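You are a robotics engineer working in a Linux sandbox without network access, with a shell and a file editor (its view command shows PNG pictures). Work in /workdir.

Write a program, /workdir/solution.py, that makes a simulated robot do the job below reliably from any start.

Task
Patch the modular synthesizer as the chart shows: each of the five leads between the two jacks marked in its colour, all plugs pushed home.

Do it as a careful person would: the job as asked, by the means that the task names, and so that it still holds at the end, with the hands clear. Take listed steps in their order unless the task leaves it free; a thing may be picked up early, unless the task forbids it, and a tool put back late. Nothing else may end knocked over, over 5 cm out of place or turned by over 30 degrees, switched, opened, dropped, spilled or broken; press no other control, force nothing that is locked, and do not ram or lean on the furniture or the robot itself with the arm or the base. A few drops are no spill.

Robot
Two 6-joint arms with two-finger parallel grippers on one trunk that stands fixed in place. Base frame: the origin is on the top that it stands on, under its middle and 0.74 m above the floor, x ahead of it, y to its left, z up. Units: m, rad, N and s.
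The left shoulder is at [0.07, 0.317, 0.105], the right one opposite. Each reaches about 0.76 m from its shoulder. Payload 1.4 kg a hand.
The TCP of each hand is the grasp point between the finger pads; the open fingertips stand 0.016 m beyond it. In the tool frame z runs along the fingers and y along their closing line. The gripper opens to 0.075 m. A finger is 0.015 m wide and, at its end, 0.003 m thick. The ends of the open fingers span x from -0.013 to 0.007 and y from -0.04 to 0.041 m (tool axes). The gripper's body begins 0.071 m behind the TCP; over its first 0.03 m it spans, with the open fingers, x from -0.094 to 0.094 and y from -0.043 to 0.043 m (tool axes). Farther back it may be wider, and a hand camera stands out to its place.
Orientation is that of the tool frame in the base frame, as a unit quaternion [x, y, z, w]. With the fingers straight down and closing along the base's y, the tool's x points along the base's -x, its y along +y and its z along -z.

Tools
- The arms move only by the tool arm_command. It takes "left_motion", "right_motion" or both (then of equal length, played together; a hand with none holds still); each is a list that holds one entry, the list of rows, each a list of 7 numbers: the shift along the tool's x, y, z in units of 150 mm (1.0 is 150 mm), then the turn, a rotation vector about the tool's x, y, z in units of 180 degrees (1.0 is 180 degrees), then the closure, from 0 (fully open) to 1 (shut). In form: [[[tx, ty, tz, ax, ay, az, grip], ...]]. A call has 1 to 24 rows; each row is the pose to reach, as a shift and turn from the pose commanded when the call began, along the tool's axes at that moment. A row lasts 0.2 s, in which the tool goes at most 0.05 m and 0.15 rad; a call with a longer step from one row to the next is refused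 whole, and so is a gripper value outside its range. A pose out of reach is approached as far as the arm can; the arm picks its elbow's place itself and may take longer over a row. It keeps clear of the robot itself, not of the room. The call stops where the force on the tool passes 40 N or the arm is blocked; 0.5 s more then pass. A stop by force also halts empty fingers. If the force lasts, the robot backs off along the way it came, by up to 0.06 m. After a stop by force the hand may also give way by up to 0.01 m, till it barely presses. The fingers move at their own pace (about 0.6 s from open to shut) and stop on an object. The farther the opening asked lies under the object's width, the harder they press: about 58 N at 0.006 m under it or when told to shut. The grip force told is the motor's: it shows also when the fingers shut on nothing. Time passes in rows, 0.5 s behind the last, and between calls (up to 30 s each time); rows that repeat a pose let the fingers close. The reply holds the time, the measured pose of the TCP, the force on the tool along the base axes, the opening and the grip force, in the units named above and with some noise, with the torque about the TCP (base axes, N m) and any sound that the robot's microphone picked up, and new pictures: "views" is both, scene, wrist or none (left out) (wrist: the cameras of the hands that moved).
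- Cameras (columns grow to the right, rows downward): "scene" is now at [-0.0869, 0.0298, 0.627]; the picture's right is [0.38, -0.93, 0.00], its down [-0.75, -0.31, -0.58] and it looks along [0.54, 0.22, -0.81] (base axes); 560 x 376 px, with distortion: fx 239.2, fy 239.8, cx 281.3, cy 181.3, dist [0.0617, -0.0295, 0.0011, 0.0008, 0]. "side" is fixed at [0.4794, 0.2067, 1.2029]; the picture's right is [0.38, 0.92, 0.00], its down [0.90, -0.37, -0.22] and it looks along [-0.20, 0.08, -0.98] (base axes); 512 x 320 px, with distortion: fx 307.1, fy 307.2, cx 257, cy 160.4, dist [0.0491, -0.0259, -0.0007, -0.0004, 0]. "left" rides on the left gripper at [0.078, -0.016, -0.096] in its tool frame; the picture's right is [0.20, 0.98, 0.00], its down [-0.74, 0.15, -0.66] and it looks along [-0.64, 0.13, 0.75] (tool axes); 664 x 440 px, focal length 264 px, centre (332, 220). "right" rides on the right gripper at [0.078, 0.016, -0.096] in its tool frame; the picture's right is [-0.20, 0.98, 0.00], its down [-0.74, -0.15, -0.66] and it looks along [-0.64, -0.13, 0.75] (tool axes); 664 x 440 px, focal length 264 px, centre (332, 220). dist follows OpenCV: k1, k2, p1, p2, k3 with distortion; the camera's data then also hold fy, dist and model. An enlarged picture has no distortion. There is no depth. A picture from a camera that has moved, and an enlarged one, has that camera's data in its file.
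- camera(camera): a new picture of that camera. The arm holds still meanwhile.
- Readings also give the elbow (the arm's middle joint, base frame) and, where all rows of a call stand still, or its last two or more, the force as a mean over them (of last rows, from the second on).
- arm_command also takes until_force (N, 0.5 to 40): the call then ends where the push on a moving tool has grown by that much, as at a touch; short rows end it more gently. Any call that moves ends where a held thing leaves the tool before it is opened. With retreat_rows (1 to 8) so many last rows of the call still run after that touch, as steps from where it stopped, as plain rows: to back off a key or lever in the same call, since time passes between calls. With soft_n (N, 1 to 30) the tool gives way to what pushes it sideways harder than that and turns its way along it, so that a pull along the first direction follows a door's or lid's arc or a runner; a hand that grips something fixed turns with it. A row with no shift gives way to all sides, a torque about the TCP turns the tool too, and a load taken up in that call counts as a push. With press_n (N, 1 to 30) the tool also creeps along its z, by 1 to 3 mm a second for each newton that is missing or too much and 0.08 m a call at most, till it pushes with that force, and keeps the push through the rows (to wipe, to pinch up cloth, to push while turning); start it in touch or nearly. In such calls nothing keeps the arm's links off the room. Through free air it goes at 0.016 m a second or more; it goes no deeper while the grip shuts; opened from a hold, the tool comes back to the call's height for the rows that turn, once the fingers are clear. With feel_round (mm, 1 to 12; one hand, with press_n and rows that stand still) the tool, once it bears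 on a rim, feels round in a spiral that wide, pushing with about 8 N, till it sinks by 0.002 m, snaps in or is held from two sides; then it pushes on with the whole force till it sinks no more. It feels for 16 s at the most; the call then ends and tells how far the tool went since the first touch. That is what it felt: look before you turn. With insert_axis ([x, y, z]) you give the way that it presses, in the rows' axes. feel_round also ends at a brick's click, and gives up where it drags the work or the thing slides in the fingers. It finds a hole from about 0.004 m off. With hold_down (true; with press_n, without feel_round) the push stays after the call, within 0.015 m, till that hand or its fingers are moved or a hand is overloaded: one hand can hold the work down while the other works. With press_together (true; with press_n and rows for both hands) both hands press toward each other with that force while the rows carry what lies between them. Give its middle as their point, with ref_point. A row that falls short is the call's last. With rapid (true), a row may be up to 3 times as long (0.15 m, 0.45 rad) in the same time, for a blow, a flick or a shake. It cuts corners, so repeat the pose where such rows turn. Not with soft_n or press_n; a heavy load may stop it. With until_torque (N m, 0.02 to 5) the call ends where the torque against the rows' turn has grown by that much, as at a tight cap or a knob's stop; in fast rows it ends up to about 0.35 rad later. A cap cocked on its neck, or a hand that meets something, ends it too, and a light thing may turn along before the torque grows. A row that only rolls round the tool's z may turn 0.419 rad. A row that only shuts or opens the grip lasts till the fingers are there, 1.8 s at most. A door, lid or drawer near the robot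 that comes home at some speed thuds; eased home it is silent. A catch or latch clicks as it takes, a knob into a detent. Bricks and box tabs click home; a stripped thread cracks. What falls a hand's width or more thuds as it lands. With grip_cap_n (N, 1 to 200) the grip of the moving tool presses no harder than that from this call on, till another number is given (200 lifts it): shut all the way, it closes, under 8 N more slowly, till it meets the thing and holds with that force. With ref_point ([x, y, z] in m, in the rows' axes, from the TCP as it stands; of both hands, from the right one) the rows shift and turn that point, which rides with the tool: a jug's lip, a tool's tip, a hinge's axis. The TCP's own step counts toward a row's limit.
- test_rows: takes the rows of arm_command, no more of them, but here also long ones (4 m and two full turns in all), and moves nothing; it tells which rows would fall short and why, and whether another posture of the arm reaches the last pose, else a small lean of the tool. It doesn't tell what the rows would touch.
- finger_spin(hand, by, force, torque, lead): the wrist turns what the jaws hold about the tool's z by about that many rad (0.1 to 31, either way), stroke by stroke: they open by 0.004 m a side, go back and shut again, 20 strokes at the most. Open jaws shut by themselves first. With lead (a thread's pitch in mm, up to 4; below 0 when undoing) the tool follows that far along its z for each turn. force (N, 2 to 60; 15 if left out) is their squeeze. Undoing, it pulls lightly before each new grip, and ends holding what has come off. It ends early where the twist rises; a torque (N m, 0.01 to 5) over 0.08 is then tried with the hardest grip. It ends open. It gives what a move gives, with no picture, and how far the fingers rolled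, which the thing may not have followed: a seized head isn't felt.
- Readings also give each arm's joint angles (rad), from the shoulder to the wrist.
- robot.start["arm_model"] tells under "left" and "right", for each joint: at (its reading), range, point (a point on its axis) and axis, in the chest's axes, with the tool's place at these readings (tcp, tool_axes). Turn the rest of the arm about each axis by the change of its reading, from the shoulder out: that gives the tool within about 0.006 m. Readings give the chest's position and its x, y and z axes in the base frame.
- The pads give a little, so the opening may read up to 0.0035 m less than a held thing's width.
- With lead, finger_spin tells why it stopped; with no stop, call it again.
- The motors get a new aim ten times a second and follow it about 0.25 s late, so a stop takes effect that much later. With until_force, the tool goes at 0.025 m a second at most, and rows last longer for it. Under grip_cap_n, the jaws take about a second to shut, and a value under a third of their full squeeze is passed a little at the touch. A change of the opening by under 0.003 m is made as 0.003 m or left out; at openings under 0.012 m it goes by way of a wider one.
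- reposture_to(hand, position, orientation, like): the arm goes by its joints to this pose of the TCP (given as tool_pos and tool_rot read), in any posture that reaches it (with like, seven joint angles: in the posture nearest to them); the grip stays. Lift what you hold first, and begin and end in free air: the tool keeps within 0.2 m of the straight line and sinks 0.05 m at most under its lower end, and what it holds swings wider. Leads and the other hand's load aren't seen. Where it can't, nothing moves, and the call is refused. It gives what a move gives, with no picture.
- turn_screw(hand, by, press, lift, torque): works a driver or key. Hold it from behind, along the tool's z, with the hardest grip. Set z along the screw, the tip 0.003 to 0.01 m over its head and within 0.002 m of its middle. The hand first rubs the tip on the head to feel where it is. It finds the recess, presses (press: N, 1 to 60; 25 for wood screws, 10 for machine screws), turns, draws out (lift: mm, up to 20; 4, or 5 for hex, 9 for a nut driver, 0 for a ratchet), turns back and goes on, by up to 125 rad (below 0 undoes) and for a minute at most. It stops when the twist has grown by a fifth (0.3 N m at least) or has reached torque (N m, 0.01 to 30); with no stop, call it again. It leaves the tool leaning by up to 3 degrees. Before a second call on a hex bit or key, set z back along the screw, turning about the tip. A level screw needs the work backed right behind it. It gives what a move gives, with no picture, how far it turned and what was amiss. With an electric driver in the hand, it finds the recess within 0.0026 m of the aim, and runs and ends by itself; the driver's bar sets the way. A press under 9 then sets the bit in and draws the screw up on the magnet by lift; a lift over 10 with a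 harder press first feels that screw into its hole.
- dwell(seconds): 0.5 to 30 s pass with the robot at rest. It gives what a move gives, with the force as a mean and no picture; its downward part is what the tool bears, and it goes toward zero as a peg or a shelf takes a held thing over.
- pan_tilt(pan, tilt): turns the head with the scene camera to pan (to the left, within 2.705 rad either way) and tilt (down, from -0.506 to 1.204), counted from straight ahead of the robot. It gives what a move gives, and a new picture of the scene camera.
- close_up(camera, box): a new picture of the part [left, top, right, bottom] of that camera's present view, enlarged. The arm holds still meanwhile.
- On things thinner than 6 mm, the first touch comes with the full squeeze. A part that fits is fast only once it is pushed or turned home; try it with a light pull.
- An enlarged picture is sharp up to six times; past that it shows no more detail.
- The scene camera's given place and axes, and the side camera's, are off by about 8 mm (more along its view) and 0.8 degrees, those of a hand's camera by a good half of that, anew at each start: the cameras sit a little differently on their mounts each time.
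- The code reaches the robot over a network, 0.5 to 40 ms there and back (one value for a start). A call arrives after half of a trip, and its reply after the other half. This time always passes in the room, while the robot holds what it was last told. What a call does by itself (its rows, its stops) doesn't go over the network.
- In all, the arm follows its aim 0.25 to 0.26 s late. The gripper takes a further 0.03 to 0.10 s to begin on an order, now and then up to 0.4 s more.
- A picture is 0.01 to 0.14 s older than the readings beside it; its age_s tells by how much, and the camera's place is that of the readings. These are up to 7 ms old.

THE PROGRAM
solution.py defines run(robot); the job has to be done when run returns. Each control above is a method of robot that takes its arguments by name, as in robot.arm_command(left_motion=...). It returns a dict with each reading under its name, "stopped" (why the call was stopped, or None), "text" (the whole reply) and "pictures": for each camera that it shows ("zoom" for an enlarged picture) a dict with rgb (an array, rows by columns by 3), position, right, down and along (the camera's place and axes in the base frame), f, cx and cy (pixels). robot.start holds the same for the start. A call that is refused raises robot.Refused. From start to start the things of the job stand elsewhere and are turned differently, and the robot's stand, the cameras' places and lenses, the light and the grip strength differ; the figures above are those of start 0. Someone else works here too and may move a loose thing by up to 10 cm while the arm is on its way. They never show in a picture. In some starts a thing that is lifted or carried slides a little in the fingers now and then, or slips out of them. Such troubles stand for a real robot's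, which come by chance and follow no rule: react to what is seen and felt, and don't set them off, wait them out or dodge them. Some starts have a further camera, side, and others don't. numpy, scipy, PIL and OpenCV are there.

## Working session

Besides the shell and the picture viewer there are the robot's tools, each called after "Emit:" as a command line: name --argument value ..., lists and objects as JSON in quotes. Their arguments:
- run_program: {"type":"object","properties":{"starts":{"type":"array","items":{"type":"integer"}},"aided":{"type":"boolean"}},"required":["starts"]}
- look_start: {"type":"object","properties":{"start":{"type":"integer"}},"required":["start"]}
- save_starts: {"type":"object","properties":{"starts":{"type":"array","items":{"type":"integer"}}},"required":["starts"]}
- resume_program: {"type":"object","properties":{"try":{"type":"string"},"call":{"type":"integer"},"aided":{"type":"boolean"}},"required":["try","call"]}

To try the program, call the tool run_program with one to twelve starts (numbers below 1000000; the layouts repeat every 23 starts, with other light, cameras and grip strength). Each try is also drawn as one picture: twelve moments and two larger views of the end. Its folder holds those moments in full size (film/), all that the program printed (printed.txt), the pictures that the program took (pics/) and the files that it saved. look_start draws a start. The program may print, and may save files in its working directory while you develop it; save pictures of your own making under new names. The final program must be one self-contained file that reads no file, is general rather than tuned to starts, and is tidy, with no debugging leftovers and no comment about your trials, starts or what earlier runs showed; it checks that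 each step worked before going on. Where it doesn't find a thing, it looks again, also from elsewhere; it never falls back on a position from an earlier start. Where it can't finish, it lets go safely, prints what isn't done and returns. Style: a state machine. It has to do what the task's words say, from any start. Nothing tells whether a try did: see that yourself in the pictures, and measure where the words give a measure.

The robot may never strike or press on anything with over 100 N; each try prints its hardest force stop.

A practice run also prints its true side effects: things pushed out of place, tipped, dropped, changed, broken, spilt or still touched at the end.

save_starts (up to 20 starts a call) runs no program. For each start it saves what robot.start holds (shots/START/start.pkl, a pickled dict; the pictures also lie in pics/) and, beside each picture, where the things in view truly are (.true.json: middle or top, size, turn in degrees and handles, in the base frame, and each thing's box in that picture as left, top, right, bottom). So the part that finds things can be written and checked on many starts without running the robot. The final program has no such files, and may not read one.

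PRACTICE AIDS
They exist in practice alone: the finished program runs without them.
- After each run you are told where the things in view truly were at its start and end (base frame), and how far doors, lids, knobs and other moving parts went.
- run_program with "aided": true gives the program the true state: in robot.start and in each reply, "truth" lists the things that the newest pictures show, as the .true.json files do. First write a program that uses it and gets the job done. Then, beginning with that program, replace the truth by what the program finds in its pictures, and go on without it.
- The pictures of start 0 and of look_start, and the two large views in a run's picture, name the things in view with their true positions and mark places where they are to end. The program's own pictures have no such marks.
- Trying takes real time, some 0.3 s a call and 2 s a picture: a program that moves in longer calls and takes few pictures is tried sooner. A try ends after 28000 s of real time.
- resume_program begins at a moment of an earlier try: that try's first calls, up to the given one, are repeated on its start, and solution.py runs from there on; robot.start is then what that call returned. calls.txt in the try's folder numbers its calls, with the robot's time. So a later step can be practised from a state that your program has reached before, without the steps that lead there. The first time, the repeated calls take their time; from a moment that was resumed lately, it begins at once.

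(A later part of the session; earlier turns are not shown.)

```bash
cd /workdir; sed -n 420,830p src/h_job.py
```

```text
            return self.close_in
        if not found or turn_between(self.grip.pose.R, before.pose.R) > 0.6:
            self.shunned_rots.append(before.pose.R)
        return self.approach if found else self.search

    def close_in(self):
        """Come down to just over the plug, and look once more."""
        arm, plug = self.arm, self.grip.plug
        arm.jaws = self.grip.opening
        arm.go(backed(self.grip.pose, LOW))
        plugs = self.room.loose_plugs(arm.look(plug.middle, 2.0), self.colour, plug.middle, 0.04, plug)
        misses = [np.linalg.norm(seen.middle - plug.middle) + 0.02 * np.linalg.norm(seen.axis - plug.axis) for seen in plugs]
        if plugs and min(misses) < 0.02:
            self.grip = self.grip.renewed(self.room, plugs[np.argmin(misses)])
        elif plugs and plugs[0].score > plug.score - 0.1 and self.choose_grip(plugs[:1], self.room):
            arm.go(hover_pose(arm, arm.aim.shifted(LOW * arm.aim.R[:, 2])))
            return self.approach
        arm.go(backed(self.grip.pose, LOW))
        arm.go(arm.corrected(backed(self.grip.pose, LOW)))
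        return self.take

    def take(self):
        arm, grip, self.snags, self.farther, self.spot = self.arm, self.grip, 0, np.zeros(3), None
        way_up = [backed(grip.pose, LOW), hover_pose(arm, grip.pose)]
        self.pinch(grip, min(2 * self.tries[arm.side, grip.at], 4) if grip.afloat(self.room) else 5)
        if not self.holding():
            self.tries[arm.side, grip.at] += 1
            self.shunned_rots.append(grip.pose.R)
            arm.set_jaws(max(grip.opening, arm.opening + 0.006))
            arm.follow(way_up)
            return self.approach
        self.held = plug_in_hand(self.colour, pitch_in_hand(grip.plug.moved(grip.pose.inverse())), PINCH, grip.at)
        seated, self.shunned_rots = self.seated_ends(), []
        end = self.room.jack_point(seated[0], PLUG_LENGTH - SHAFT_LENGTH) if seated else grip.plug.point(0.15)
        self.cord = Cord(arm.kin, arm.aim, end, bool(seated), wrap(bearing(-grip.plug.axis) - bearing(end - arm.aim.p)))
        self.proceed(arm, way_up)
        return self.choose_jack if grip.to_insert else self.lay_down

    def lay_down(self):
        """Put the held plug on the table, where the left hand can take it afresh."""
        self.attempt("move the plug", 4)
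        arm = self.arm
        drop = best_drop(self.room, arm, self.held, self.cord, self.clutter, self.cord_in_front())
        if drop is None:
            raise Hitch("no place to lay the plug")
        plug = self.held.moved(drop)
        self.travel(arm, hover_pose(arm, drop))
        self.whereabouts[self.colour] = plug.middle
        arm.follow([backed(drop, LOW), drop], step=0.012)
        arm.set_jaws(WORK_OPENING)
        self.held = None
        arm.follow([backed(drop, LOW), hover_pose(arm, drop)])
        if self.in_doubt:
            return self.lift_clear
        self.make_way(self.left)
        plug = Plug(self.colour, plug.middle * [1, 1, 0] + UP * BARREL_RADIUS, heading(bearing(plug.axis)), 1.0)
        return self.approach if self.choose_grip([plug], self.room) else self.search

    def choose_jack(self):
        """The first plug of a lead goes where it leaves the second one near the case, with cord to spare."""
        side = np.sign(self.room.panel.into(self.grip.plug.middle)[1])
        free = [jack for jack in self.marked[self.colour] if jack not in self.room.seated]
        self.jack = min(free, key=lambda jack: abs(CASE_Y - side * jack_place(jack)[1] - 0.11))
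        self.measure_held()
        return self.turn_plug

    def turn_plug(self):
        """Swing the plug in the fingers, against a side of the case, till it points along them."""
        arm, room, swings = self.left, self.room, self.tries["turn the plug"]
        inwards = -heading(arm.kin.outward(room.jack_point(self.jack)))
        panel = self.panel if self.tries["meet the jack"] else room.panel.shifted(0.008 * inwards)
        wanted = np.radians(np.interp(arm.kin.radius(panel.out(jack_place(self.jack))), [0.09, 0.145], [0, 7]))
        if -0.25 < pitch_in_hand(self.held) < 0.5:
            ideal = plug_in_hand(self.colour, wanted, pinch_on(self.held), np.linalg.norm(self.held.tip - pinch_on(self.held)))
            cost, self.stance = best_stance(room, arm, panel, self.held, self.cord, self.jack)
            if cost < best_stance(room, arm, panel, ideal, self.cord, self.jack)[0] + 0.4 * (swings + 1):
                return self.carry
        if swings > self.tries["jammed"] and pitch_in_hand(self.held) > 0.4:
            self.tries["jammed"] = swings
            return self.lay_down
        self.attempt("turn the plug", 5)
        pivot = best_pivot(room, arm, self.held, self.cord, wanted, self.clutter, self.shunned_spots)
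        if pivot is None:
            raise Hitch("no room to turn the plug")
        self.travel(arm, pivot.pose(0, -0.022))
        arm.set_jaws(0.0, grip_cap_n=2)
        with suppress(Hitch):
            self.swing(self.meet_case(pivot, wanted), wanted)
        arm.set_jaws(0.0, hold=1, grip_cap_n=200)
        self.spot = pivot.spot
        self.leave_case(pivot)
        self.measure_held()
        if pitch_in_hand(self.held) < -0.25:
            self.shunned_spots.append(pivot.spot)
        return self.turn_plug

    def carry(self):
        """Bring the plug over its jack; where the loop could fall against the arm's foot, with the cord turned away from it."""
        arm, room = self.left, self.room
        self.panel, height = room.panel, 0.06 if room.seated else 0.035
        if self.cord.fixed and not self.tries["meet the jack"] and sum(jack_place(jack)[0] for jack in self.marked[self.colour]) < 0:
            side = np.sign(room.panel.into(arm.pose.p)[1] - jack_place(self.jack)[1])
            for jack, facing in (((2 - 2 * side, 2), 75), (self.jack, 105)):
                R = hand_rot(arm.kin.outward(room.jack_point(jack)) - side * np.radians(facing))
                self.travel(arm, arm.kin.eased(upright_pose(room.panel, self.held, R, jack, height), 0.03))
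        self.travel(arm, arm.kin.eased(upright_pose(room.panel, self.held, self.stance, self.jack, height), 0.03))
        arm.go(entry_pose(arm, room.panel, self.held, self.stance, self.jack, 0.02)[0], step=0.015)
        return self.take_aim

    def take_aim(self):
        """Over the jack, see where the plug sits in the hand and where the panel lies under it."""
        self.attempt("meet the jack", 5)
        arm, pitch = self.left, pitch_in_hand(self.held)
        self.measure_held()
        self.measure_panel(afresh=True)
        tipped = max(entry_pose(arm, self.panel, self.held, self.stance, self.jack, h)[1] for h in (0.004, -ENTRY_DEPTH))
        if abs(pitch_in_hand(self.held) - pitch) > 0.14 or tipped > MOST_TIPPED:
            self.proceed(arm, plumb_line(arm, (0.02, 0.04)))
            return self.turn_plug
        return self.align

    def align(self):
        """Bring the tip just over the jack, by the hand's camera."""
        arm, arm.snapped = self.left, False
        for height in (0.012, 0.008) + (0.0055,) * 5:
            arm.go(arm.corrected(entry_pose(arm, self.panel, self.held, self.stance, self.jack, height)[0]))
            touching = arm.lag(-UP) > 0.007
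            if height < 0.006 or touching:
                self.measure_panel()
                miss = np.hypot(*self.tip_over_jack()[:2])
                if miss < 0.0008 or touching:
                    break
        return self.enter if miss < 0.0025 else self.back_off

    def enter(self):
        """Feed the tip into the jack, as far as it goes with a light push."""
        arm = self.left
        arm.go(arm.corrected(entry_pose(arm, self.panel, self.held, self.stance, self.jack, -ENTRY_DEPTH)[0]), step=0.003)
        self.feed(ENTRY_FORCE)
        if self.has_entered():
            return self.check
        height, eye = self.tip_over_jack()[2], self.panel.into(arm.pose.out(arm.mount.p))[2]
        if abs(height) < 0.0055:
            change = (self.held.tip - arm.mount.p) * height / (eye - height)
            self.held, self.farther = self.held.shifted(change), self.farther + change
        return self.feel

    def feel(self):
        """Let the tip, which bears on the jack's rim, feel round for the hole."""
        arm = self.left
        with suppress(Hitch):
            arm.go(arm.aim, hold=2, press_n=ENTRY_FORCE, feel_round=4 + self.tries["meet the jack"],
                   insert_axis=[float(v) for v in -self.panel.R[:, 2] @ arm.aim.R])
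        arm.settle()
        self.feed(1.5 * ENTRY_FORCE)
        return self.check if self.has_entered() else self.back_off

    def back_off(self):
        """Lift the tip off the panel for a new try; if it does not come up, it is in the jack after all."""
        arm, start = self.left, self.left.pose
        arm.go(start.shifted(0.006 * self.panel.R[:, 2]), step=0.004)
        if arm.lag(UP) > 0.0045 and np.hypot(*self.tip_over_jack()[:2]) < 0.005:
            arm.go(start)
            self.room.seated[self.jack], self.depth = self.colour, 0.009
            return self.check
        arm.follow([start.shifted(0.012 * self.panel.R[:, 2]),
                    entry_pose(arm, self.panel, self.held, self.stance, self.jack, 0.02)[0]], step=0.008)
        return self.take_aim

    def revisit(self):
        """Come down over a plug that stands in its jack but is not home."""
        arm, room = self.left, self.room
        self.arm, self.pinch_at, self.panel, self.depth, arm.snapped = arm, PINCH_AT, room.panel, ENTRY_DEPTH, False
        facings = arm.kin.outward(room.jack_point(self.jack)) + np.radians(np.arange(75, 286, 15))
        holds = press_holds(room, arm, room.panel, self.colour, facings, self.jack)
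        if not holds:
            raise Hitch("the jack is out of reach")
        _, hold, R = min(holds, key=lambda option: option[0] + shunning(option[2], self.shunned_rots))
        self.shunned_rots.append(R)
        self.make_way(arm)
        arm.jaws = REGRIP_OPENING
        self.travel(arm, arm.kin.eased(upright_pose(room.panel, hold, R, self.jack, 0.06), 0.03))
        arm.go(entry_pose(arm, room.panel, hold, R, self.jack, 0.03)[0], step=0.015)
        self.measure_panel(afresh=True)
        arm.go(arm.corrected(entry_pose(arm, self.panel, hold, R, self.jack, 0.0)[0]), step=0.008)
        self.held = hold
        return self.check

    def check(self):
        """Open the fingers, so that the plug stands free in its jack, and see whether it is home."""
        arm = self.left
        arm.set_jaws(REGRIP_OPENING + 0.002)
        view, seen = self.measure_panel()
        plug = standing_plug(view, self.colour, self.panel, self.jack)
        self.sighted = seen and plug.score > 0.4
        if self.sighted:
            self.depth = min(SHAFT_LENGTH - plug.rise, SHAFT_LENGTH)
        if arm.snapped and not (self.sighted and plug.rise > 2 * HOME_RISE) \
                or self.sighted and plug.rise < HOME_RISE and self.presses[self.jack] > 1 and self.tries["press the plug home"]:
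            return self.withdraw
        if self.tries["press the plug home"] and self.depth > SHAFT_LENGTH - 0.008 \
                and self.choose_cord(caught_cords(view, self.panel, self.jack)):
            return self.free_cord
        return self.regrip

    def free_cord(self):
        """Draw out the cord that is caught under the standing plug's barrel and keeps it from going home."""
        arm, self.held = self.left, None
        self.hitches[self.colour] += 1
        self.proceed(arm, plumb_line(arm, (0.02, 0.04)))
        self.take_cord()
        if self.holding():
            rest, drawn = arm.pose.shifted(0.002 * UP), 0.0
            for force in np.arange(2.0, CORD_FORCE + 1, 2.0):
                drawn = max(arm.bear(rest, PINCH, self.outwards, drawn, force), 0.0)
                if drawn > 0.015:
                    break
            arm.go(Pose(arm.pose.p + 0.006 * UP, rest.R), step=0.008, turn=0.06)
        arm.set_jaws(REGRIP_OPENING)
        return self.lift_clear

    def regrip(self):
        """Take the standing plug anew, so that the fingers do not jam it in the jack."""
        arm, room = self.left, self.room
        self.attempt("press the plug home", 5)
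        facings = bearing(arm.pose.R[:, 0]) + np.radians(np.arange(-24, 25, 8))
        holds = [(cost + turn_between(R, arm.pose.R), hold, R)
                 for cost, hold, R in press_holds(room, arm, self.panel, self.colour, facings, self.jack)]
        if not holds:
            raise Hitch("no room to press the plug")
        holds.sort(key=lambda option: option[0])
        for _, hold, R in holds[:12] + holds[:1]:
            if arm.reaches([pressing_pose(arm, self.panel, hold, R, self.jack, SHAFT_LENGTH, FULL_FORCE)]):
                break
        self.held = hold
        target = upright_pose(self.panel, hold, R, self.jack, -min(self.depth + 0.004 * self.tries["missed"], SHAFT_LENGTH))
        arm.go(arm.corrected(target), step=0.006, turn=0.06)
        arm.go(arm.corrected(target))
        arm.set_jaws(0.0, hold=2)
        if self.holding():
            return self.press
        if self.depth == SHAFT_LENGTH and not self.sighted:
            del room.seated[self.jack]
            raise Hitch("the plug has left the jack")
        self.depth = SHAFT_LENGTH
        self.tries["missed"] += 1
        return self.check

    def press(self):
        """Push straight down the jack, harder and harder, till the plug snaps home."""
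        arm, arm.snapped = self.left, False
        rest, sunk, force = arm.aim, 0.0, ENTRY_FORCE
        self.presses[self.jack] += 1
        with suppress(Hitch):
            for _ in range(16):
                before, done = sunk, arm.snapped
                sunk = self.push(rest, sunk + 0.002, force)
                spare = MOST_FORCE - max(force, arm.force)
                if done or spare < 1.5 and sunk - before < 0.001 or self.depth + sunk > SHAFT_LENGTH + 0.008:
                    break
                force = max(force, 18.0) if arm.snapped else force + min(5.0 * (sunk - before < 0.003), spare / 2 + 0.5)
            sunk = self.push(rest, sunk, 2.0)
        self.depth = min(self.depth + sunk, SHAFT_LENGTH)
        return self.check

    def withdraw(self):
        """Note the plug as home, and where the panel lies as the left arm reckons it; if that is far off, it may have moved."""
        room = self.room
        shift = (self.panel.out(jack_place(self.jack) + 0.1 * UP) - room.jack_point(self.jack)) * [1, 1, 0]
        if self.home and (np.linalg.norm(shift) > 0.02 or abs(bearing(room.panel.R.T @ self.panel.R[:, 0])) > 0.14):
            self.in_doubt = True
        else:
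            room.shift(shift * 1.5 / (1 + len(room.seated)))
        self.home.add(self.jack)
        self.held, self.setbacks, self.eyes, self.shunned_spots = None, 0, [], []
        side = np.sign(room.panel.into(self.whereabouts.get(self.colour, room.panel.p))[1])
        self.whereabouts[self.colour] = room.panel.out([0.07, side * (CASE_Y + 0.07), -PANEL_Z])
        return self.lift_clear

    def lift_clear(self):
        """Raise the empty hand over the cords."""
        self.proceed(self.arm, plumb_line(self.arm, np.arange(0.02, CLEAR_HEIGHT + 0.01 - self.arm.aim.p[2], 0.02)))
        return self.choose_lead

    def shed(self):
        """Slip the hand out from under a cord that lies over it: sink, tip and move aside."""
        arm = self.arm
        ahead, lean, turn = SHEDS[self.snags % len(SHEDS)]
        self.snags += 1
        start, facing = arm.kin.eased(arm.aim, 0.0) or arm.pose, bearing(arm.aim.R[:, 0])
        for share in (1.0, 0.7, 0.4):
            place = (start.p + share * ahead * heading(facing)) * [1, 1, 0] + 0.145 * UP
            goal = arm.kin.eased(Pose(place, hand_rot(facing + share * np.radians(turn), share * np.radians(lean))))
            if goal and self.room.clearance(arm, goal, arm.jaws) > 0.005:
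                self.proceed(arm, arm.kin.sweep([start, goal]))
                break
        return self.lift_clear

    def recover(self):
        """After a hitch: lay a held plug on the table or, failing that, on what is below it; open the fingers."""
        arm, self.pinch_at = self.arm, CORD_AT
        if self.held is not None and self.holding() and self.jack not in self.room.seated:
            self.tries["recover"] += 1
            if self.tries["recover"] == 1:
                self.tries["move the plug"] = 0
                arm.set_jaws(0.0, grip_cap_n=200)
                self.proceed(arm, plumb_line(arm, (0.015, 0.03)))
                return self.lay_down
            if self.tries["recover"] == 2:
                self.proceed(arm, list(takewhile(lambda pose: self.room.clearance(arm, pose, 0.014, self.held) > 0.002,
                                                 plumb_line(arm, -np.arange(0.01, 0.3, 0.01)))))
        if self.held is not None:
            self.whereabouts[self.colour], self.held = arm.pose.p * [1, 1, 0], None
        arm.set_jaws(WORK_OPENING, grip_cap_n=200)
        return self.lift_clear

    def inspect(self):
        """With the arms out of the way, see whether the synthesizer has moved and how the plugs sit."""
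        room = self.room
        self.go_to_rest()
        self.in_doubt, self.inspected = False, True
        view = self.head.look(room.panel.p + 0.02 * UP, 0.18)
        panel, rings = fit_panel(view, search_panel(view, self.head_panel, room.free_jacks(), 0.1, 0.2), JACKS, 0.01)
        if len(rings.keys() & room.free_jacks()) < 0.6 * len(room.free_jacks()):
            return self.choose_lead
        shift, turn = (panel.p - self.head_panel.p) * [1, 1, 0], bearing(self.head_panel.R.T @ panel.R[:, 0])
        if np.linalg.norm(shift) > 0.007 or abs(turn) > 0.04:
            self.head_panel, room.panel = panel, Pose(room.panel.p + shift, exp_rot(UP * turn) @ room.panel.R)
        plugs = {jack: standing_plug(view, colour, panel, jack) for colour in ORDER for jack in self.marked[colour]}
        usual = np.median([plug.rise for plug in plugs.values() if plug.score > 0.6] + [0.0008] * 2)
        for jack, plug in plugs.items():
            bare = rings.get(jack, 0) > 0.85 and not (plug.score > 0.75 and plug.rise > 0.008)
            if bare and plug.score < 0.4:
                room.seated.pop(jack, None)
                self.home.discard(jack)
            elif plug.score > 0.6 and not bare:
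                room.seated[jack] = plug.colour
                if jack in self.home and plug.rise > usual + 0.0012 * (1 + self.doubts[jack]):
                    self.doubts[jack] += 1
                    self.home.discard(jack)
        return self.choose_lead

    def tidy(self):
        """See whether the loop of a cord hangs against the left arm's foot; if so, choose how to lay it over backwards.

        The first loop gets more room, since the others will come to lie on it.
        """
        room, kin, stage, aims = self.room, self.left.kin, len(self.home), {}
        self.hauls[stage] += 1
        cords = self.trace_cords(0.0)
        near = {room.seated[jack] for jack, cord in cords.items() for k, point in enumerate(cord)
                if point[2] < FOOT_HEIGHT and kin.radius(point) < FOOT_ROOM + 0.025 * (stage == 2 and k > 18)}
        for jack in (jack for jack in cords if room.seated[jack] in near):
            first, second = (room.jack_point(end) for end in self.marked[room.seated[jack]])
            across = unit(np.cross(second - first, UP))
            away = 0.12 * across * np.sign(across @ (first - kin.base)) + 0.15 * UP
            aims[jack] = partial(laying_goals, room.jack_point(jack) + away)
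        if self.choose_haul(cords, aims):
            return self.haul
        self.hauls[stage] = MOST_HAULS
        return self.choose_lead

    def finish(self):
        """Park the arms; the left one turned back, which takes its shoulder farthest from the cords."""
        self.go_to_rest()
        self.travel(self.left, post(self.left, 2.4, 0.29, 0.24, 25))
        return None

    def after(self, trouble):
        """The state that follows a hitch."""
        self.setbacks, self.in_doubt = self.setbacks + 1, bool(self.marked)
        if self.setbacks > MOST_SETBACKS and self.held is None:
            return None
        if isinstance(trouble, Snag) and self.held is None:
            self.arm = trouble.args[0]
            if self.room.seated and self.arm is self.left:
                return self.shed
        if isinstance(trouble, Snag) and self.spot is not None:
            self.shunned_spots += [self.spot, self.spot]
        self.hitches[self.colour] += 1
        return self.recover

    def report(self):
        if not self.marked:
            print("Not done: the synthesizer or its chart was not found, so no lead is patched.")
        for colour, jacks in self.marked.items():
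            missing = sum(jack not in self.home for jack in jacks)
            if missing:
                print(f"Not done: {missing} of the {colour} lead's two plugs not home.")


def run(robot):
    job = Job(robot)
    state, steps = job.survey, 0
    while state is not None:
        steps += 1
        if steps == MOST_STEPS:
            job.hitches.update(dict.fromkeys(ORDER, MOST_HITCHES))
        try:
            state = state()
        except (Hitch, robot.Refused, ValueError, cv2.error) as trouble:
            state = job.after(trouble)
    job.report()
```

```bash
cd /workdir; cat src/b_panel.py | head -30; cat exp/car.py exp/yel.py; wc -l runs/054*/calls.txt; cat dbg.py | head -80
```

```text
# ------------------------------------------------------------------ the synthesizer's panel

COLUMN_PITCH, ROW_PITCH = 0.062, 0.044
PANEL_Z, RING_RADIUS = 0.066, 0.008
CASE_X, CASE_Y = (-0.067, 0.123), 0.167
JACKS = [(column, row) for column in range(5) for row in range(3)]


def jack_place(jack):
    """A jack in the panel's frame: origin at the middle jack, x away from the robot, y to its left."""
    return np.array([(1 - jack[1]) * ROW_PITCH, (2 - jack[0]) * COLUMN_PITCH, 0.0])


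JACK_PLACES = np.array([jack_place(jack) for jack in JACKS])


def whiteness(view):
    return np.log(view.rgb.min(axis=2).astype(np.float32) + 12.0)


def ring_response(view, white, frame, xs, ys, size=1.0):
    """How much each place of the frame's plane looks like a light ring, of `size` jacks, on a dark ground."""
    step = (xs[1] - xs[0]) / size
    pixels = view.project(frame.out(grid(xs, ys)))
    flat = view.sample(white, pixels)
    n = int(0.0115 / step) + 1
    dx, dy = np.mgrid[-n:n + 1, -n:n + 1] * step
    radius, sector = np.hypot(dx, dy), np.floor(np.arctan2(dy, dx) / (np.pi / 4)) % 8
WAY=[((4,2),0.08,160),((2,2),0.13,110),((0,2),0.08,75),((-0.6,1.4),0.035,75)]
def carry(self):
    arm, room = self.left, self.room
    self.panel, height = room.panel, 0.06 if room.seated else 0.035
    if self.cord.fixed and not self.tries["meet the jack"]:
        for jack, h, facing in WAY:
            R = hand_rot(arm.kin.outward(room.jack_point(jack)) + np.radians(facing))
            self.travel(arm, arm.kin.eased(upright_pose(room.panel, self.held, R, jack, h), 0.03))
            log('      way',jack,'w%d'%np.degrees(self.cord.winding)); arm.look()
        height=0.03
    self.travel(arm, arm.kin.eased(upright_pose(room.panel, self.held, self.stance, self.jack, height), 0.03))
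    arm.go(entry_pose(arm, room.panel, self.held, self.stance, self.jack, 0.02)[0], step=0.015)
    return self.take_aim
Job.carry=carry
def run(robot):
    job=Job(Spy(robot)); drive(job,job.survey,hook=peek,until=lambda j,n: len(j.home)>=2 and n=='lift_clear' or sum(j.hitches.values())>=4,calls=330)
def _c2(r,j,d):
    log('      middle',*['%s r%.3f at %s'%(k,min([j.left.kin.radius(p) for p in c[19:]]+[1]),c[min(30,len(c)-1)].round(3)) for k,c in r.items()])
_wrap(Job,'trace_cords',_c2)
def run(robot):
    job=Job(Spy(robot)); drive(job,job.survey,hook=peek,until=lambda j,n: j.hauls[2]>=5 and n!='haul' or sum(j.hitches.values())>=6 or len(j.home)>2,calls=700)
  1366 runs/054_start115/calls.txt
  1448 runs/054_start116/calls.txt
  1142 runs/054_start122/calls.txt
  1901 runs/054_start124/calls.txt
  1163 runs/054_start126/calls.txt
  1225 runs/054_start127/calls.txt
  1333 runs/054_start130/calls.txt
  1376 runs/054_start131/calls.txt
  1246 runs/054_start133/calls.txt
  2265 runs/054_start135/calls.txt
  1224 runs/054_start136/calls.txt
  1554 runs/054_start137/calls.txt
 17243 total


np.set_printoptions(precision=4,suppress=True,linewidth=220)
_LOG=open('log.txt','w')
def log(*a):
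    print(*a,file=_LOG); _LOG.flush()
def things(r,name): return [t for t in r.get('truth',[]) if t['name']==name]
def extra(a): return [l.replace('hand out of reach, approached as far as the arm can','OOR')[:130] for l in a.reply['text'].split('\n') if not l.startswith(('left_','right_','chest','head ','time','stops so far')) and 'joints allow' not in l]
def say(a,tag=''):
    log('   ',a.side[0],tag,'t%.1f'%a.reply['time'],'p',a.pose.p.round(3),'z',a.pose.R[:,2].round(2),'f%d'%np.degrees(bearing(a.pose.R[:,0])),'err',np.round((a.pose.p-a.aim.p)*1e3,1),'F',np.array(a.reply[a.side+'_contact_force']),'o',a.opening,a.reply[a.side+'_grip_force'],*extra(a))
def true_panel(c,yaw):
    R=exp_rot(UP*np.radians(yaw+90)); return Pose(np.array([c[0],c[1],PANEL_Z])+R@[-0.028,0,0],R)
def ps(p): return None if p is None else '%s %s ax%s dir%d pitch%d s%.2f'%(p.colour,p.middle.round(4),p.axis.round(2),np.degrees(bearing(p.axis)),np.degrees(pitch_in_hand(p)),p.score)
_N=[0]; _LIMIT=[2000]
class Spy:
    def __init__(s,r): s.r=r; s.start=r.start; s.Refused=r.Refused; s.time=0
    def __getattr__(s,n):
        def f(**k):
            if _N[0]>_LIMIT[0]: raise SystemError('call budget')
            rep=getattr(s.r,n)(**k); _N[0]+=1; s.time=rep.get('time',s.time)
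            for c,p in (rep.get('pictures') or {}).items():
                log('      pic call',_N[0],n,k.get('camera',''),*[(t['name'][0],t['centre'],t['tilt']) for t in rep.get('truth',[]) if 'plug' in t['name'] and t['name'].startswith(str(_JOB[0].colour if _JOB else ''))])
            return rep
        return f
_JOB=[]
def _wrap(owner,name,show):
    f=owner[name] if isinstance(owner,dict) else getattr(owner,name)
    def g(*a,**k):
        r=f(*a,**k); show(r,*a,**k); return r
    g.__name__=name
    if isinstance(owner,dict): owner[name]=g
    else: setattr(owner,name,g)
_wrap(Arm,'follow',lambda r,a,*x,**k: say(a,'T' if k.get('turn')==0.145 else ''))
_wrap(Room,'loose_plugs',lambda r,*a,**k: log('      loose',[ps(p) for p in r]))
_wrap(Room,'route',lambda r,*a,**k: log('      route',r[0] and len(r[0]),'gap %.3f'%r[1],'top %.2f'%max(p.p[2] for p in r[0] or [a[2]])))
_wrap(globals(),'held_plug',lambda r,*a,**k: log('      held',ps(r),'tip',r.tip))
_wrap(globals(),'fit_panel',lambda r,*a,**k: log('      panel',r[0].p,np.degrees(log_rot(r[0].R)).round(1),len(r[1]),*([{k:round(float(v),2) for k,v in r[1].items()}] if len(a[2])==15 and a[3]==0.01 and _JOB[0].room.seated else [])))
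_wrap(globals(),'best_drop',lambda r,*a,**k: log('      drop',r and ps(a[2].moved(r))))
_wrap(globals(),'best_pivot',lambda r,*a,**k: log('      pivot',r and (r.spot.round(3),'push',int(np.degrees(bearing(r.push))),'slant',int(np.degrees(r.slant)),np.degrees(r.leans).round(),'L%.3f'%r.length,'strain %.3f w%d'%(a[3].moved(r.pose(0,-0.022)).strain(a[2]),np.degrees(a[3].moved(r.pose(0,-0.022)).winding)))))
_wrap(globals(),'best_stance',lambda r,*a,**k: log('      stance',a[5],'r%.3f'%a[1].kin.radius(a[2].out(jack_place(a[5]))),'pitch%d'%np.degrees(pitch_in_hand(a[3])),'%.2f'%r[0],r[1] is not None and int(np.degrees(bearing(r[1][:,0])))))
_wrap(globals(),'standing_plug',lambda r,*a,**k: log('      standing',a[3],'rise %.4f s%.2f'%(r.rise,r.score)))
_wrap(Job,'tip_over_jack',lambda r,j: log('      tip',(r*1e3).round(1),'tilt',np.degrees((j.left.pose.R@j.held.axis)@j.panel.R)[:2].round(1),'k%.1f'%(j.farther[2]*1e3)))
_wrap(Arm,'settle',lambda r,a: log('      settle'))
_wrap(globals(),'lookout',lambda r,*a: log('      lookout',a[2].round(2),r and r.p.round(2)))
_wrap(Arm,'reaches',lambda r,*a: r or log('      unreachable'))
_wrap(Job,'choose_grip',lambda r,j,*a,**k: log('      grip',r and (j.grip.arm.side,j.grip.to_insert,j.grip.at,np.round(np.array(j.grip.gaps)*1e3).tolist(),ps(j.grip.plug),j.grip.pose.R[:,2].round(2),int(np.degrees(bearing(j.grip.pose.R[:,0]))))))
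import pickle,io,base64,zlib,types
class _P(pickle.Pickler):
    def persistent_id(s,o):
        if isinstance(o,Spy): return 'robot'
        if isinstance(o,type) and globals().get(o.__name__) is o and o.__name__ in _OWN: return o.__name__
        if isinstance(o,np.ndarray) and o.size>50000: return 'big'
_OWN=('Job','Arm','Head','Room','Pose','View','Plug','Kinematics','Cord','Grip')
def snapshot(job,name):
    b=io.BytesIO(); _P(b).dump((job,name,_N[0])); open('state_%d_%s.pkl'%(_N[0],name),'wb').write(b.getvalue())
def restore(robot,blob):
    spy=Spy(robot); spy.time=robot.start.get('time',0)
    class U(pickle.Unpickler):
        def persistent_load(s,i): return spy if i=='robot' else None if i=='big' else globals()[i]
    job,name,_N[0]=U(io.BytesIO(zlib.decompress(base64.b64decode(blob)))).load(); _JOB[:]=[job]
    for a in job.room.arms: a.__dict__.setdefault('calibrated',False)
    for k in ('shunned_rots','shunned_spots','tried_points'): job.__dict__.setdefault(k,[])
    job.__dict__.setdefault('hauls',Counter())
    return job,getattr(job,name)
def drive(job,state,until=None,hook=None,calls=1500):
    _JOB[:]=[job]; _LIMIT[0]=_N[0]+calls
    while state:
        snapshot(job,state.__name__)
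        log('==',state.__name__,job.colour,'call',_N[0],'t%.0f'%job.robot.time)
        name=state.__name__; t0=__import__('time').process_time()
        try: state=state()
        except (Hitch,job.robot.Refused) as e:
            t='SNAG' if isinstance(e,Snag) else str(e).replace('stopped in ','').replace('(left hand)','')
            log('HITCH',t); state=job.after(e)
        t0=__import__('time').process_time()-t0
        if t0>4: log('      cpu %.0f'%t0)
        if hook: hook(job,name)
        if until and until(job,name): break
    print('seated',len(job.room.seated),'home',len(job.home),'hitches',sum(job.hitches.values()))
def peek(job,name):
```

```bash
cd /workdir; cat src/f_room.py; cat t77.py t75.py tv.py
```

```text
# ------------------------------------------------------------------ keeping clear of things

# The hand as spheres in the tool frame: a finger (x, z, radius) and the body (x, y, z, radius).
FINGER = np.array([(0.004, 0.013, 0.003), (-0.010, 0.013, 0.003), (0.003, -0.003, 0.005), (-0.016, -0.003, 0.005),
                   (0.001, -0.028, 0.009), (-0.030, -0.028, 0.009), (0.000, -0.056, 0.013), (-0.048, -0.054, 0.013),
                   (-0.082, -0.072, 0.012)])
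BODY = np.array([(x, y, -0.094, 0.023) for x in (-0.012, -0.070) for y in (-0.022, 0.022)]
                + [(-0.044, 0, -0.125, 0.042), (-0.044, 0, -0.166, 0.038)])
TABLE = (np.array([-0.08, -0.38]), np.array([0.53, 0.95]))
BENCH = (np.array([0.508, -0.2, -1.0]), np.array([2.0, 2.0, 0.135]))
KNOB_ROW, CORD_ZONE, CORD_LENGTH, BRUSH = 0.078, 0.13, 0.36, 0.005


def hand_spheres(arm, pose, opening):
    """Centres and radii of the spheres that cover a hand; the eight at the fingertips come first."""
    fingers = [(x, side * (opening / 2 + r), z, r) for x, z, r in FINGER for side in (-1, 1)]
    camera = [(*arm.mount.p, 0.017), (*(arm.mount.p + BODY[-2, :3]) / 2, 0.012)]
    spheres = np.r_[fingers, BODY, camera]
    return pose.out(spheres[:, :3]), spheres[:, 3]


class Cord:
    """The cord from a hand at `pose` to the lead's other end, which is `fixed` if that plug is seated.

    `winding` is the angle by which it is wound round the fingers.
    """

    def __init__(self, kin, pose, end, fixed, winding):
        self.kin, self.pose, self.end, self.fixed, self.winding = kin, pose, end, fixed, winding

    def moved(self, pose):
        turn = self.kin.facing(pose) - self.kin.facing(self.pose)
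        orbit = wrap(bearing(self.end - pose.p) - bearing(self.end - self.pose.p))
        return Cord(self.kin, pose, self.end, self.fixed, self.winding + turn - orbit)

    def strain(self, held):
        """By how much the cord is drawn out beyond a safe length."""
        plug = held.moved(self.pose)
        way = self.end - plug.point(PLUG_LENGTH)
        bends = np.arccos(np.clip([-plug.axis @ unit(way), -unit(way)[2]], -1, 1))
        wound = max(abs(self.winding) - 1.0 - 2.1 * abs(held.axis[0]), 0)
        needed = np.linalg.norm(way) + 0.018 * np.sum(bends - np.sin(bends)) + 0.03 * wound
        return self.fixed * max(needed - 0.8 * CORD_LENGTH, 0)


class Room:
    """Where the synthesizer, the chart and the seated plugs are, and how far the arms keep from them."""

    def __init__(self, arms):
        self.arms = arms
        self.panel = self.chart = None
        self.seated = {}

    def as_seen(self, panel):
        """The room, with the synthesizer and the chart moved to where a hand sees the panel."""
        room = copy(self)
        room.panel, room.chart = panel, panel * self.panel.inverse() * self.chart
        return room

    def shift(self, delta):
        self.panel, self.chart = self.panel.shifted(delta), self.chart.shifted(delta)

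    def jack_point(self, jack, height=0.0):
        return self.panel.out(jack_place(jack) + UP * height)

    def free_jacks(self):
        return [jack for jack in JACKS if jack not in self.seated]

    def level_at(self, point):
        """The height of what lies under a point."""
        x, y, _ = self.panel.into(point)
        return PANEL_Z if CASE_X[0] < x < CASE_X[1] and abs(y) < CASE_Y and point[2] > PANEL_Z - 0.008 else 0.0

    def chart_distance(self, points):
        return box_distance(self.chart.into(points), [-0.3, -0.216, -0.2], [0.17, 0.216, 0.006])

    def case_distance(self, points):
        return box_distance(self.panel.into(points), [CASE_X[0], -CASE_Y, -1.0], [CASE_X[1], CASE_Y, 0.002])

    def intrusion(self, plug):
        """How far, and which way, a plug that lies beside the case seems to be inside it."""
        if self.level_at(plug.middle):
            return np.zeros(3)
        ends = np.array([plug.point(SHAFT_LENGTH), plug.point(0.062)])
        normal = unit([(self.case_distance(plug.middle + step) - self.case_distance(plug.middle - step)) * (step[2] == 0)
                       for step in 0.001 * np.eye(3)])
        return -normal * max(BARREL_RADIUS - self.case_distance(ends).min(), 0)

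    def cord_distance(self, points):
        """The distance to the space over the panel that the cords of seated plugs may fill."""
        if not self.seated:
            return np.ones(len(points))
        places = np.array([jack_place(jack) for jack in self.seated])
        low, high = places.min(axis=0) - 0.06, places.max(axis=0) + [0.06, 0.06, CORD_ZONE]
        return box_distance(self.panel.into(points), low, high)

    def overhang(self, arm, pose):
        """How nearly the hand's camera is straight over seated plugs, where their cords rise."""
        offsets = [(self.jack_point(jack) - pose.out(arm.mount.p))[:2] for jack in self.seated]
        return sum(max(1 - np.linalg.norm(offset) / 0.07, 0) for offset in offsets)

    def may_hook(self, arm, pose):
        """Whether the hand's body or camera is so near that the loop of a patched cord could lie over it."""
        points, radii = hand_spheres(arm, pose, 0.0)
        spans = Counter()
        for jack, colour in self.seated.items():
            spans[colour] += np.linalg.norm(points - self.jack_point(jack, 0.045), axis=1)[-8:] - radii[-8:]
        return any(span.min() < CORD_LENGTH + 0.04 for colour, span in spans.items()
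                   if list(self.seated.values()).count(colour) == 2)

    def distance(self, points, ignore=None):
        """The distance to the nearest thing that stands on the table or beside it."""
        distances = [box_distance(points, *BENCH), rod_distance(points, 0 * UP, UP) - 0.04]
        if self.panel is not None:
            local = self.panel.into(points)
            knobs = box_distance(local, [KNOB_ROW - 0.011, -0.135, 0], [KNOB_ROW + 0.011, 0.135, 0.015])
            distances += [knobs, self.chart_distance(points)]
            distances += [rod_distance(local, jack_place(jack), jack_place(jack) + 0.04 * UP) - BARREL_RADIUS
                          for jack in self.seated if jack != ignore]
        return np.min(distances, axis=0)

    def in_sight(self, eye, places, height):
        """Which places lie on the table (height 0) or the panel, with neither chart nor case in front of them."""
        def crosses(frame, low, high):
            a, b = frame.into(eye), frame.into(places)
            share = a[2] / np.where(b[..., 2] == a[2], 1e-9, a[2] - b[..., 2])
            at = (a + share[..., None] * (b - a))[..., :2]
            return (share > 0) & (share < 1.15) & np.all((at > low) & (at < high), axis=-1)

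        on_case = crosses(self.panel, [CASE_X[0], -CASE_Y], [CASE_X[1], CASE_Y])
        if height:
            return on_case
        on_table = np.all((places[..., :2] > TABLE[0]) & (places[..., :2] < TABLE[1]), axis=-1)
        return on_table & ~on_case & ~crosses(self.chart, [-0.13, -0.2], [0.16, 0.2])

    def loose_plugs(self, view, colour, centre, half, known=None):
        """The plugs of a colour that lie about within `half` of `centre`, or near a `known` one; the clearest first."""
        def apart(plug, point):
            return np.linalg.norm(np.cross(point - plug.middle, unit(plug.middle - view.pose.p)))

        plugs = [plug for height in (0.0, PANEL_Z) for plug in
                 lying_plugs(view, colour, centre, half, height, lambda p: self.in_sight(view.pose.p, p, height))]
        if known is not None:
            plugs.append(tracked_plug(view, known, self.level_at(known.middle)))
        standing = [self.jack_point(jack, 0.0175) for jack in self.seated if self.seated[jack] == colour]
        loose = []
        for plug in sorted(plugs, key=lambda p: -p.score):
            if plug.score > 0.45 and self.case_distance(plug.middle) > -0.02 \
                    and all(apart(plug, point) > 0.022 + 0.015 * plug.axis[2] ** 2 for point in standing) \
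                    and all(apart(plug, other.middle) > 0.012 for other in loose):
                loose.append(plug)
        return loose

    def clutter(self, view, colour):
        """Places on the table where a picture shows leads of other colours."""
        places = grid(*(np.arange(low, high, 0.004) for low, high in zip(*TABLE)))
        pixels = view.project(places)
        others = sum(member for other, member in colour_maps(view).items() if other != colour)
        return places[(view.sample(others, pixels) > 0.5) & view.inside(pixels) & self.in_sight(view.pose.p, places, 0)]

    def clearance(self, arm, pose, opening, held=None, touching=False, ignore=None, reach=0.0):
        """The least gap between the arm at this pose and anything else; negative if its slack is less than `reach`.

        `held` is a plug in the tool frame. With `touching`, the fingertips may rest on the table or the panel,
        and brush a side of the case.
        """
        if arm.kin.slack(pose) < reach:
            return -1.0
        _, elbow, fore, wrist = arm.kin.links(arm.kin.joints(pose))
        motor = wrist + 0.072 * unit(np.cross(wrist - fore, np.cross(UP, wrist - arm.kin.base)))
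        points, radii = hand_spheres(arm, pose, opening)
        points, radii = np.r_[points, np.linspace(fore, elbow, 5), [motor]], np.r_[radii, np.full(6, 0.037)]
        if held is not None:
            points = np.r_[points, pose.out([held.tip, held.middle, held.point(PLUG_LENGTH)])]
            radii = np.r_[radii, 0.003, BARREL_RADIUS, 0.003]
        ground = points[:, 2].copy() if self.panel is None else np.minimum(points[:, 2], self.case_distance(points))
        if touching:
            ground[:8] = 1.0 if self.level_at(pose.p) else self.case_distance(points[:8]) + BRUSH
        gaps = [ground, self.distance(points, ignore)]
        for other in self.arms:
            if other is not arm:
                joints = [*other.kin.links(other.kin.joints(other.pose)), other.pose.p]
                gaps += [rod_distance(points, a, b) - 0.08 for a, b in zip(joints, joints[1:])]
        return float((np.min(gaps, axis=0) - radii).min())

    def route(self, arm, goal, held=None, cord=None):
        """Poses that lead from the arm's aim to the goal with the most room, and the least gap on the way."""
        kin, start = arm.kin, arm.kin.eased(arm.aim, 0.0) or arm.pose

        def raised(pose, height, reach):
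            offset = (pose.p - kin.base) * [1, 1, 0]
            p = kin.base + unit(offset) * np.clip(np.linalg.norm(offset), 0.2 * (reach < 1), reach)
            return kin.eased(Pose(p + UP * max(height, pose.p[2]), pose.R), 0.07)

        options = [[]]
        for height in (0.11, 0.16, 0.21, 0.27):
            first, last = raised(start, height, 1.0), raised(goal, height, 1.0)
            options += [[first], [first, last], [first, raised(start, height, 0.27), raised(goal, height, 0.27), last]]
        best = (np.inf, None, -1.0)
        for vias in options:
            if all(via is not None for via in vias):
                path = kin.sweep([start, *vias, goal])
                cost, least, trailing = 0.0, np.inf, cord
                for before, pose in zip([start] + path, path):
                    points, radii = hand_spheres(arm, pose, arm.jaws)
                    swept = np.linalg.norm(points - hand_spheres(arm, before, arm.jaws)[0], axis=1)
                    gap = max(self.clearance(arm, pose, arm.jaws, held), -0.05)
                    among_cords = np.clip(1 - (self.cord_distance(points) - radii) / 0.02, 0, 2)
                    trailing = trailing and trailing.moved(pose)
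                    taut = trailing.strain(held) if trailing else 0.0
                    tight = 600 * max(0.025 - gap, 0) + 8000 * max(0.008 - gap, 0)
                    cost += swept.max() * (1 + tight + 400 * taut) + 6 * (swept * among_cords).max()
                    least = min(least, gap)
                    if cost > best[0]:
                        break
                else:
                    best = (cost, path, least)
        return best[1:]
# overlay of traces in the tidy views: t77.py VIEWIDX RUN...
from tv import *
ims=[]
for run in sys.argv[2:]:
    fs=sorted(glob.glob('runs/%s/cords_*.pkl'%run),key=lambda f:int(f.split('_')[-1][:-4]))
    B=[b for b in open('runs/%s/log.txt'%run).read().split('\n== ') if b.startswith(('tidy','fetch'))]
    fs=[f for f,b in zip(fs,B) if b.startswith('tidy')]
    for n,f in enumerate(fs):
        job,out=tidy_views(run,n); room=job.room; cords=pickle.load(open(f,'rb'))
        for k in map(int,sys.argv[1].split(',')):
            v,p=out[k]; v.pose=room.panel*p.inverse()*v.pose; im=v.rgb.copy()
            for (j,c),col in zip(sorted(cords.items()),((0,255,255),(255,0,255))):
                for u in v.project(c): cv2.circle(im,(int(u[0]),int(u[1])),1,col,-1)
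            im=(im[90:440,0:330] if k<4 else im[60:410,334:664])[...,::-1].copy(); cv2.putText(im,run[-7:]+' %d'%n,(3,22),0,0.7,(0,0,255),2); ims.append(im)
cv2.imwrite('v/a.png',mont(ims,6,0.95))
from dev import *
C=pickle.load(open('yc.pkl','rb'))
for run,cords in C.items():
    call=[b for b in open('runs/%s/log.txt'%run).read().split('\n== ') if b.startswith('tidy')][0].split()[3]
    job=snap(run,call,'tidy'); room=job.room; arm=job.left; kin=arm.kin
    for only in (True,False):
        job=snap(run,call,'tidy'); room=job.room; arm=job.left; kin=arm.kin
        cs=cords
        if only:
            room.seated={j:c for j,c in room.seated.items() if c=='yellow'}; cs={j:c for j,c in cords.items() if j in room.seated}
        first, second = (room.jack_point(jack) for jack in job.marked['yellow'])
        across = unit(np.cross(second - first, UP))
        away = 0.12 * across * np.sign(across @ (first - kin.base)) + 0.15 * UP
        for jack in job.marked['yellow']:
            t=time.time(); g,way=best_haul(room,arm,cs,{jack: partial(laying_goals, room.jack_point(jack) + away)},[])
            if g: print(run,only,jack,'n',len(cs[jack]),'k',np.argmin(np.linalg.norm(cs[jack]-g.point,axis=1)),g.point.round(3),'r%.3f'%kin.radius(g.point),g.pose.R[:,2].round(2),int(np.degrees(bearing(g.pose.R[:,0]))),g.gaps[0].__round__(3),'->',way[-1].p.round(3),'%.1fs'%(time.time()-t))
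            else: print(run,only,jack,None,'%.1fs'%(time.time()-t))
# tidy views offline
from dev import *
import re,os
from pic import table
def tidy_views(run,which=0,state='tidy'):
    L=open('runs/%s/log.txt'%run).read().split('\n== ')
    b=[b for b in L if b.startswith(state)][which]; call=int(b.split()[3])
    job=snap(run,call,state); arm=job.left; room=job.room
    calls=[int(c) for c in re.findall(r'pic call (\d+) camera left',b)]
    T=dict((c,f) for c,f in table(run) if f.endswith('left.png'))
    out=[]
    for n,c in enumerate(calls):
        v=V(T[c]); off=arm.mount.p-np.array([0.078,-0.016,-0.096]); tool=v.pose.R@arm.mount.R.T
        v.pose=v.pose.shifted(tool@off)
        side=np.sign(room.panel.into(v.pose.p)[1]-room.panel.into(arm.kin.base)[1])
        panel,seen=panel_near(v,room.panel,room.panel.out([0,0.06*side,0]),room.free_jacks(),job.home_plugs())
        if seen: out.append((v,panel))
    return job,out
if __name__=='__main__':
    import pickle
    for run in sys.argv[1:]:
        n=len([b for b in open('runs/%s/log.txt'%run).read().split('\n== ') if b.startswith('tidy')])
        if n:
            job,out=tidy_views(run,0); print(run,len(out))
            pickle.dump([(v.rgb,v.pose.p,v.pose.R,v.f,v.c,p.p,p.R) for v,p in out],open('runs/%s/tv.pkl'%run,'wb'))
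```

```bash
cd /workdir; ls exp; ls runs | sed 's/_start.*//' | uniq -c | tr '\n' ' '
```

```text
_cords41.py
car.py
e1.py
e2.py
e3.py
e4.py
e5.py
e6.py
e7.py
fc.py
feel1.py
first.py
full.py
haul.py
haul2.py
haul3.py
hook1.py
hp.py
pa.py
pb.py
pc.py
piv3.py
pr.py
pv.py
rest.py
short.py
sync1.py
tr.py
two.py
views.py
yel.py
      1 003       1 004       1 005       1 006       1 007       1 008       1 009       1 010       1 011       8 012       2 013       1 014       1 015       1 016       1 017       1 018       1 019       2 020       4 021       1 022       1 023       1 024       1 025       1 026       4 027       1 028       1 029       8 030       1 031       2 032       6 033       8 034       1 035       1 036       4 037      12 038       1 039       1 040       1 041       1 042       1 043       1 044       1 045       1 046       1 047      12 048       1 049       1 050       1 051       1 052       1 053      12 054      12 055      10 056 
```

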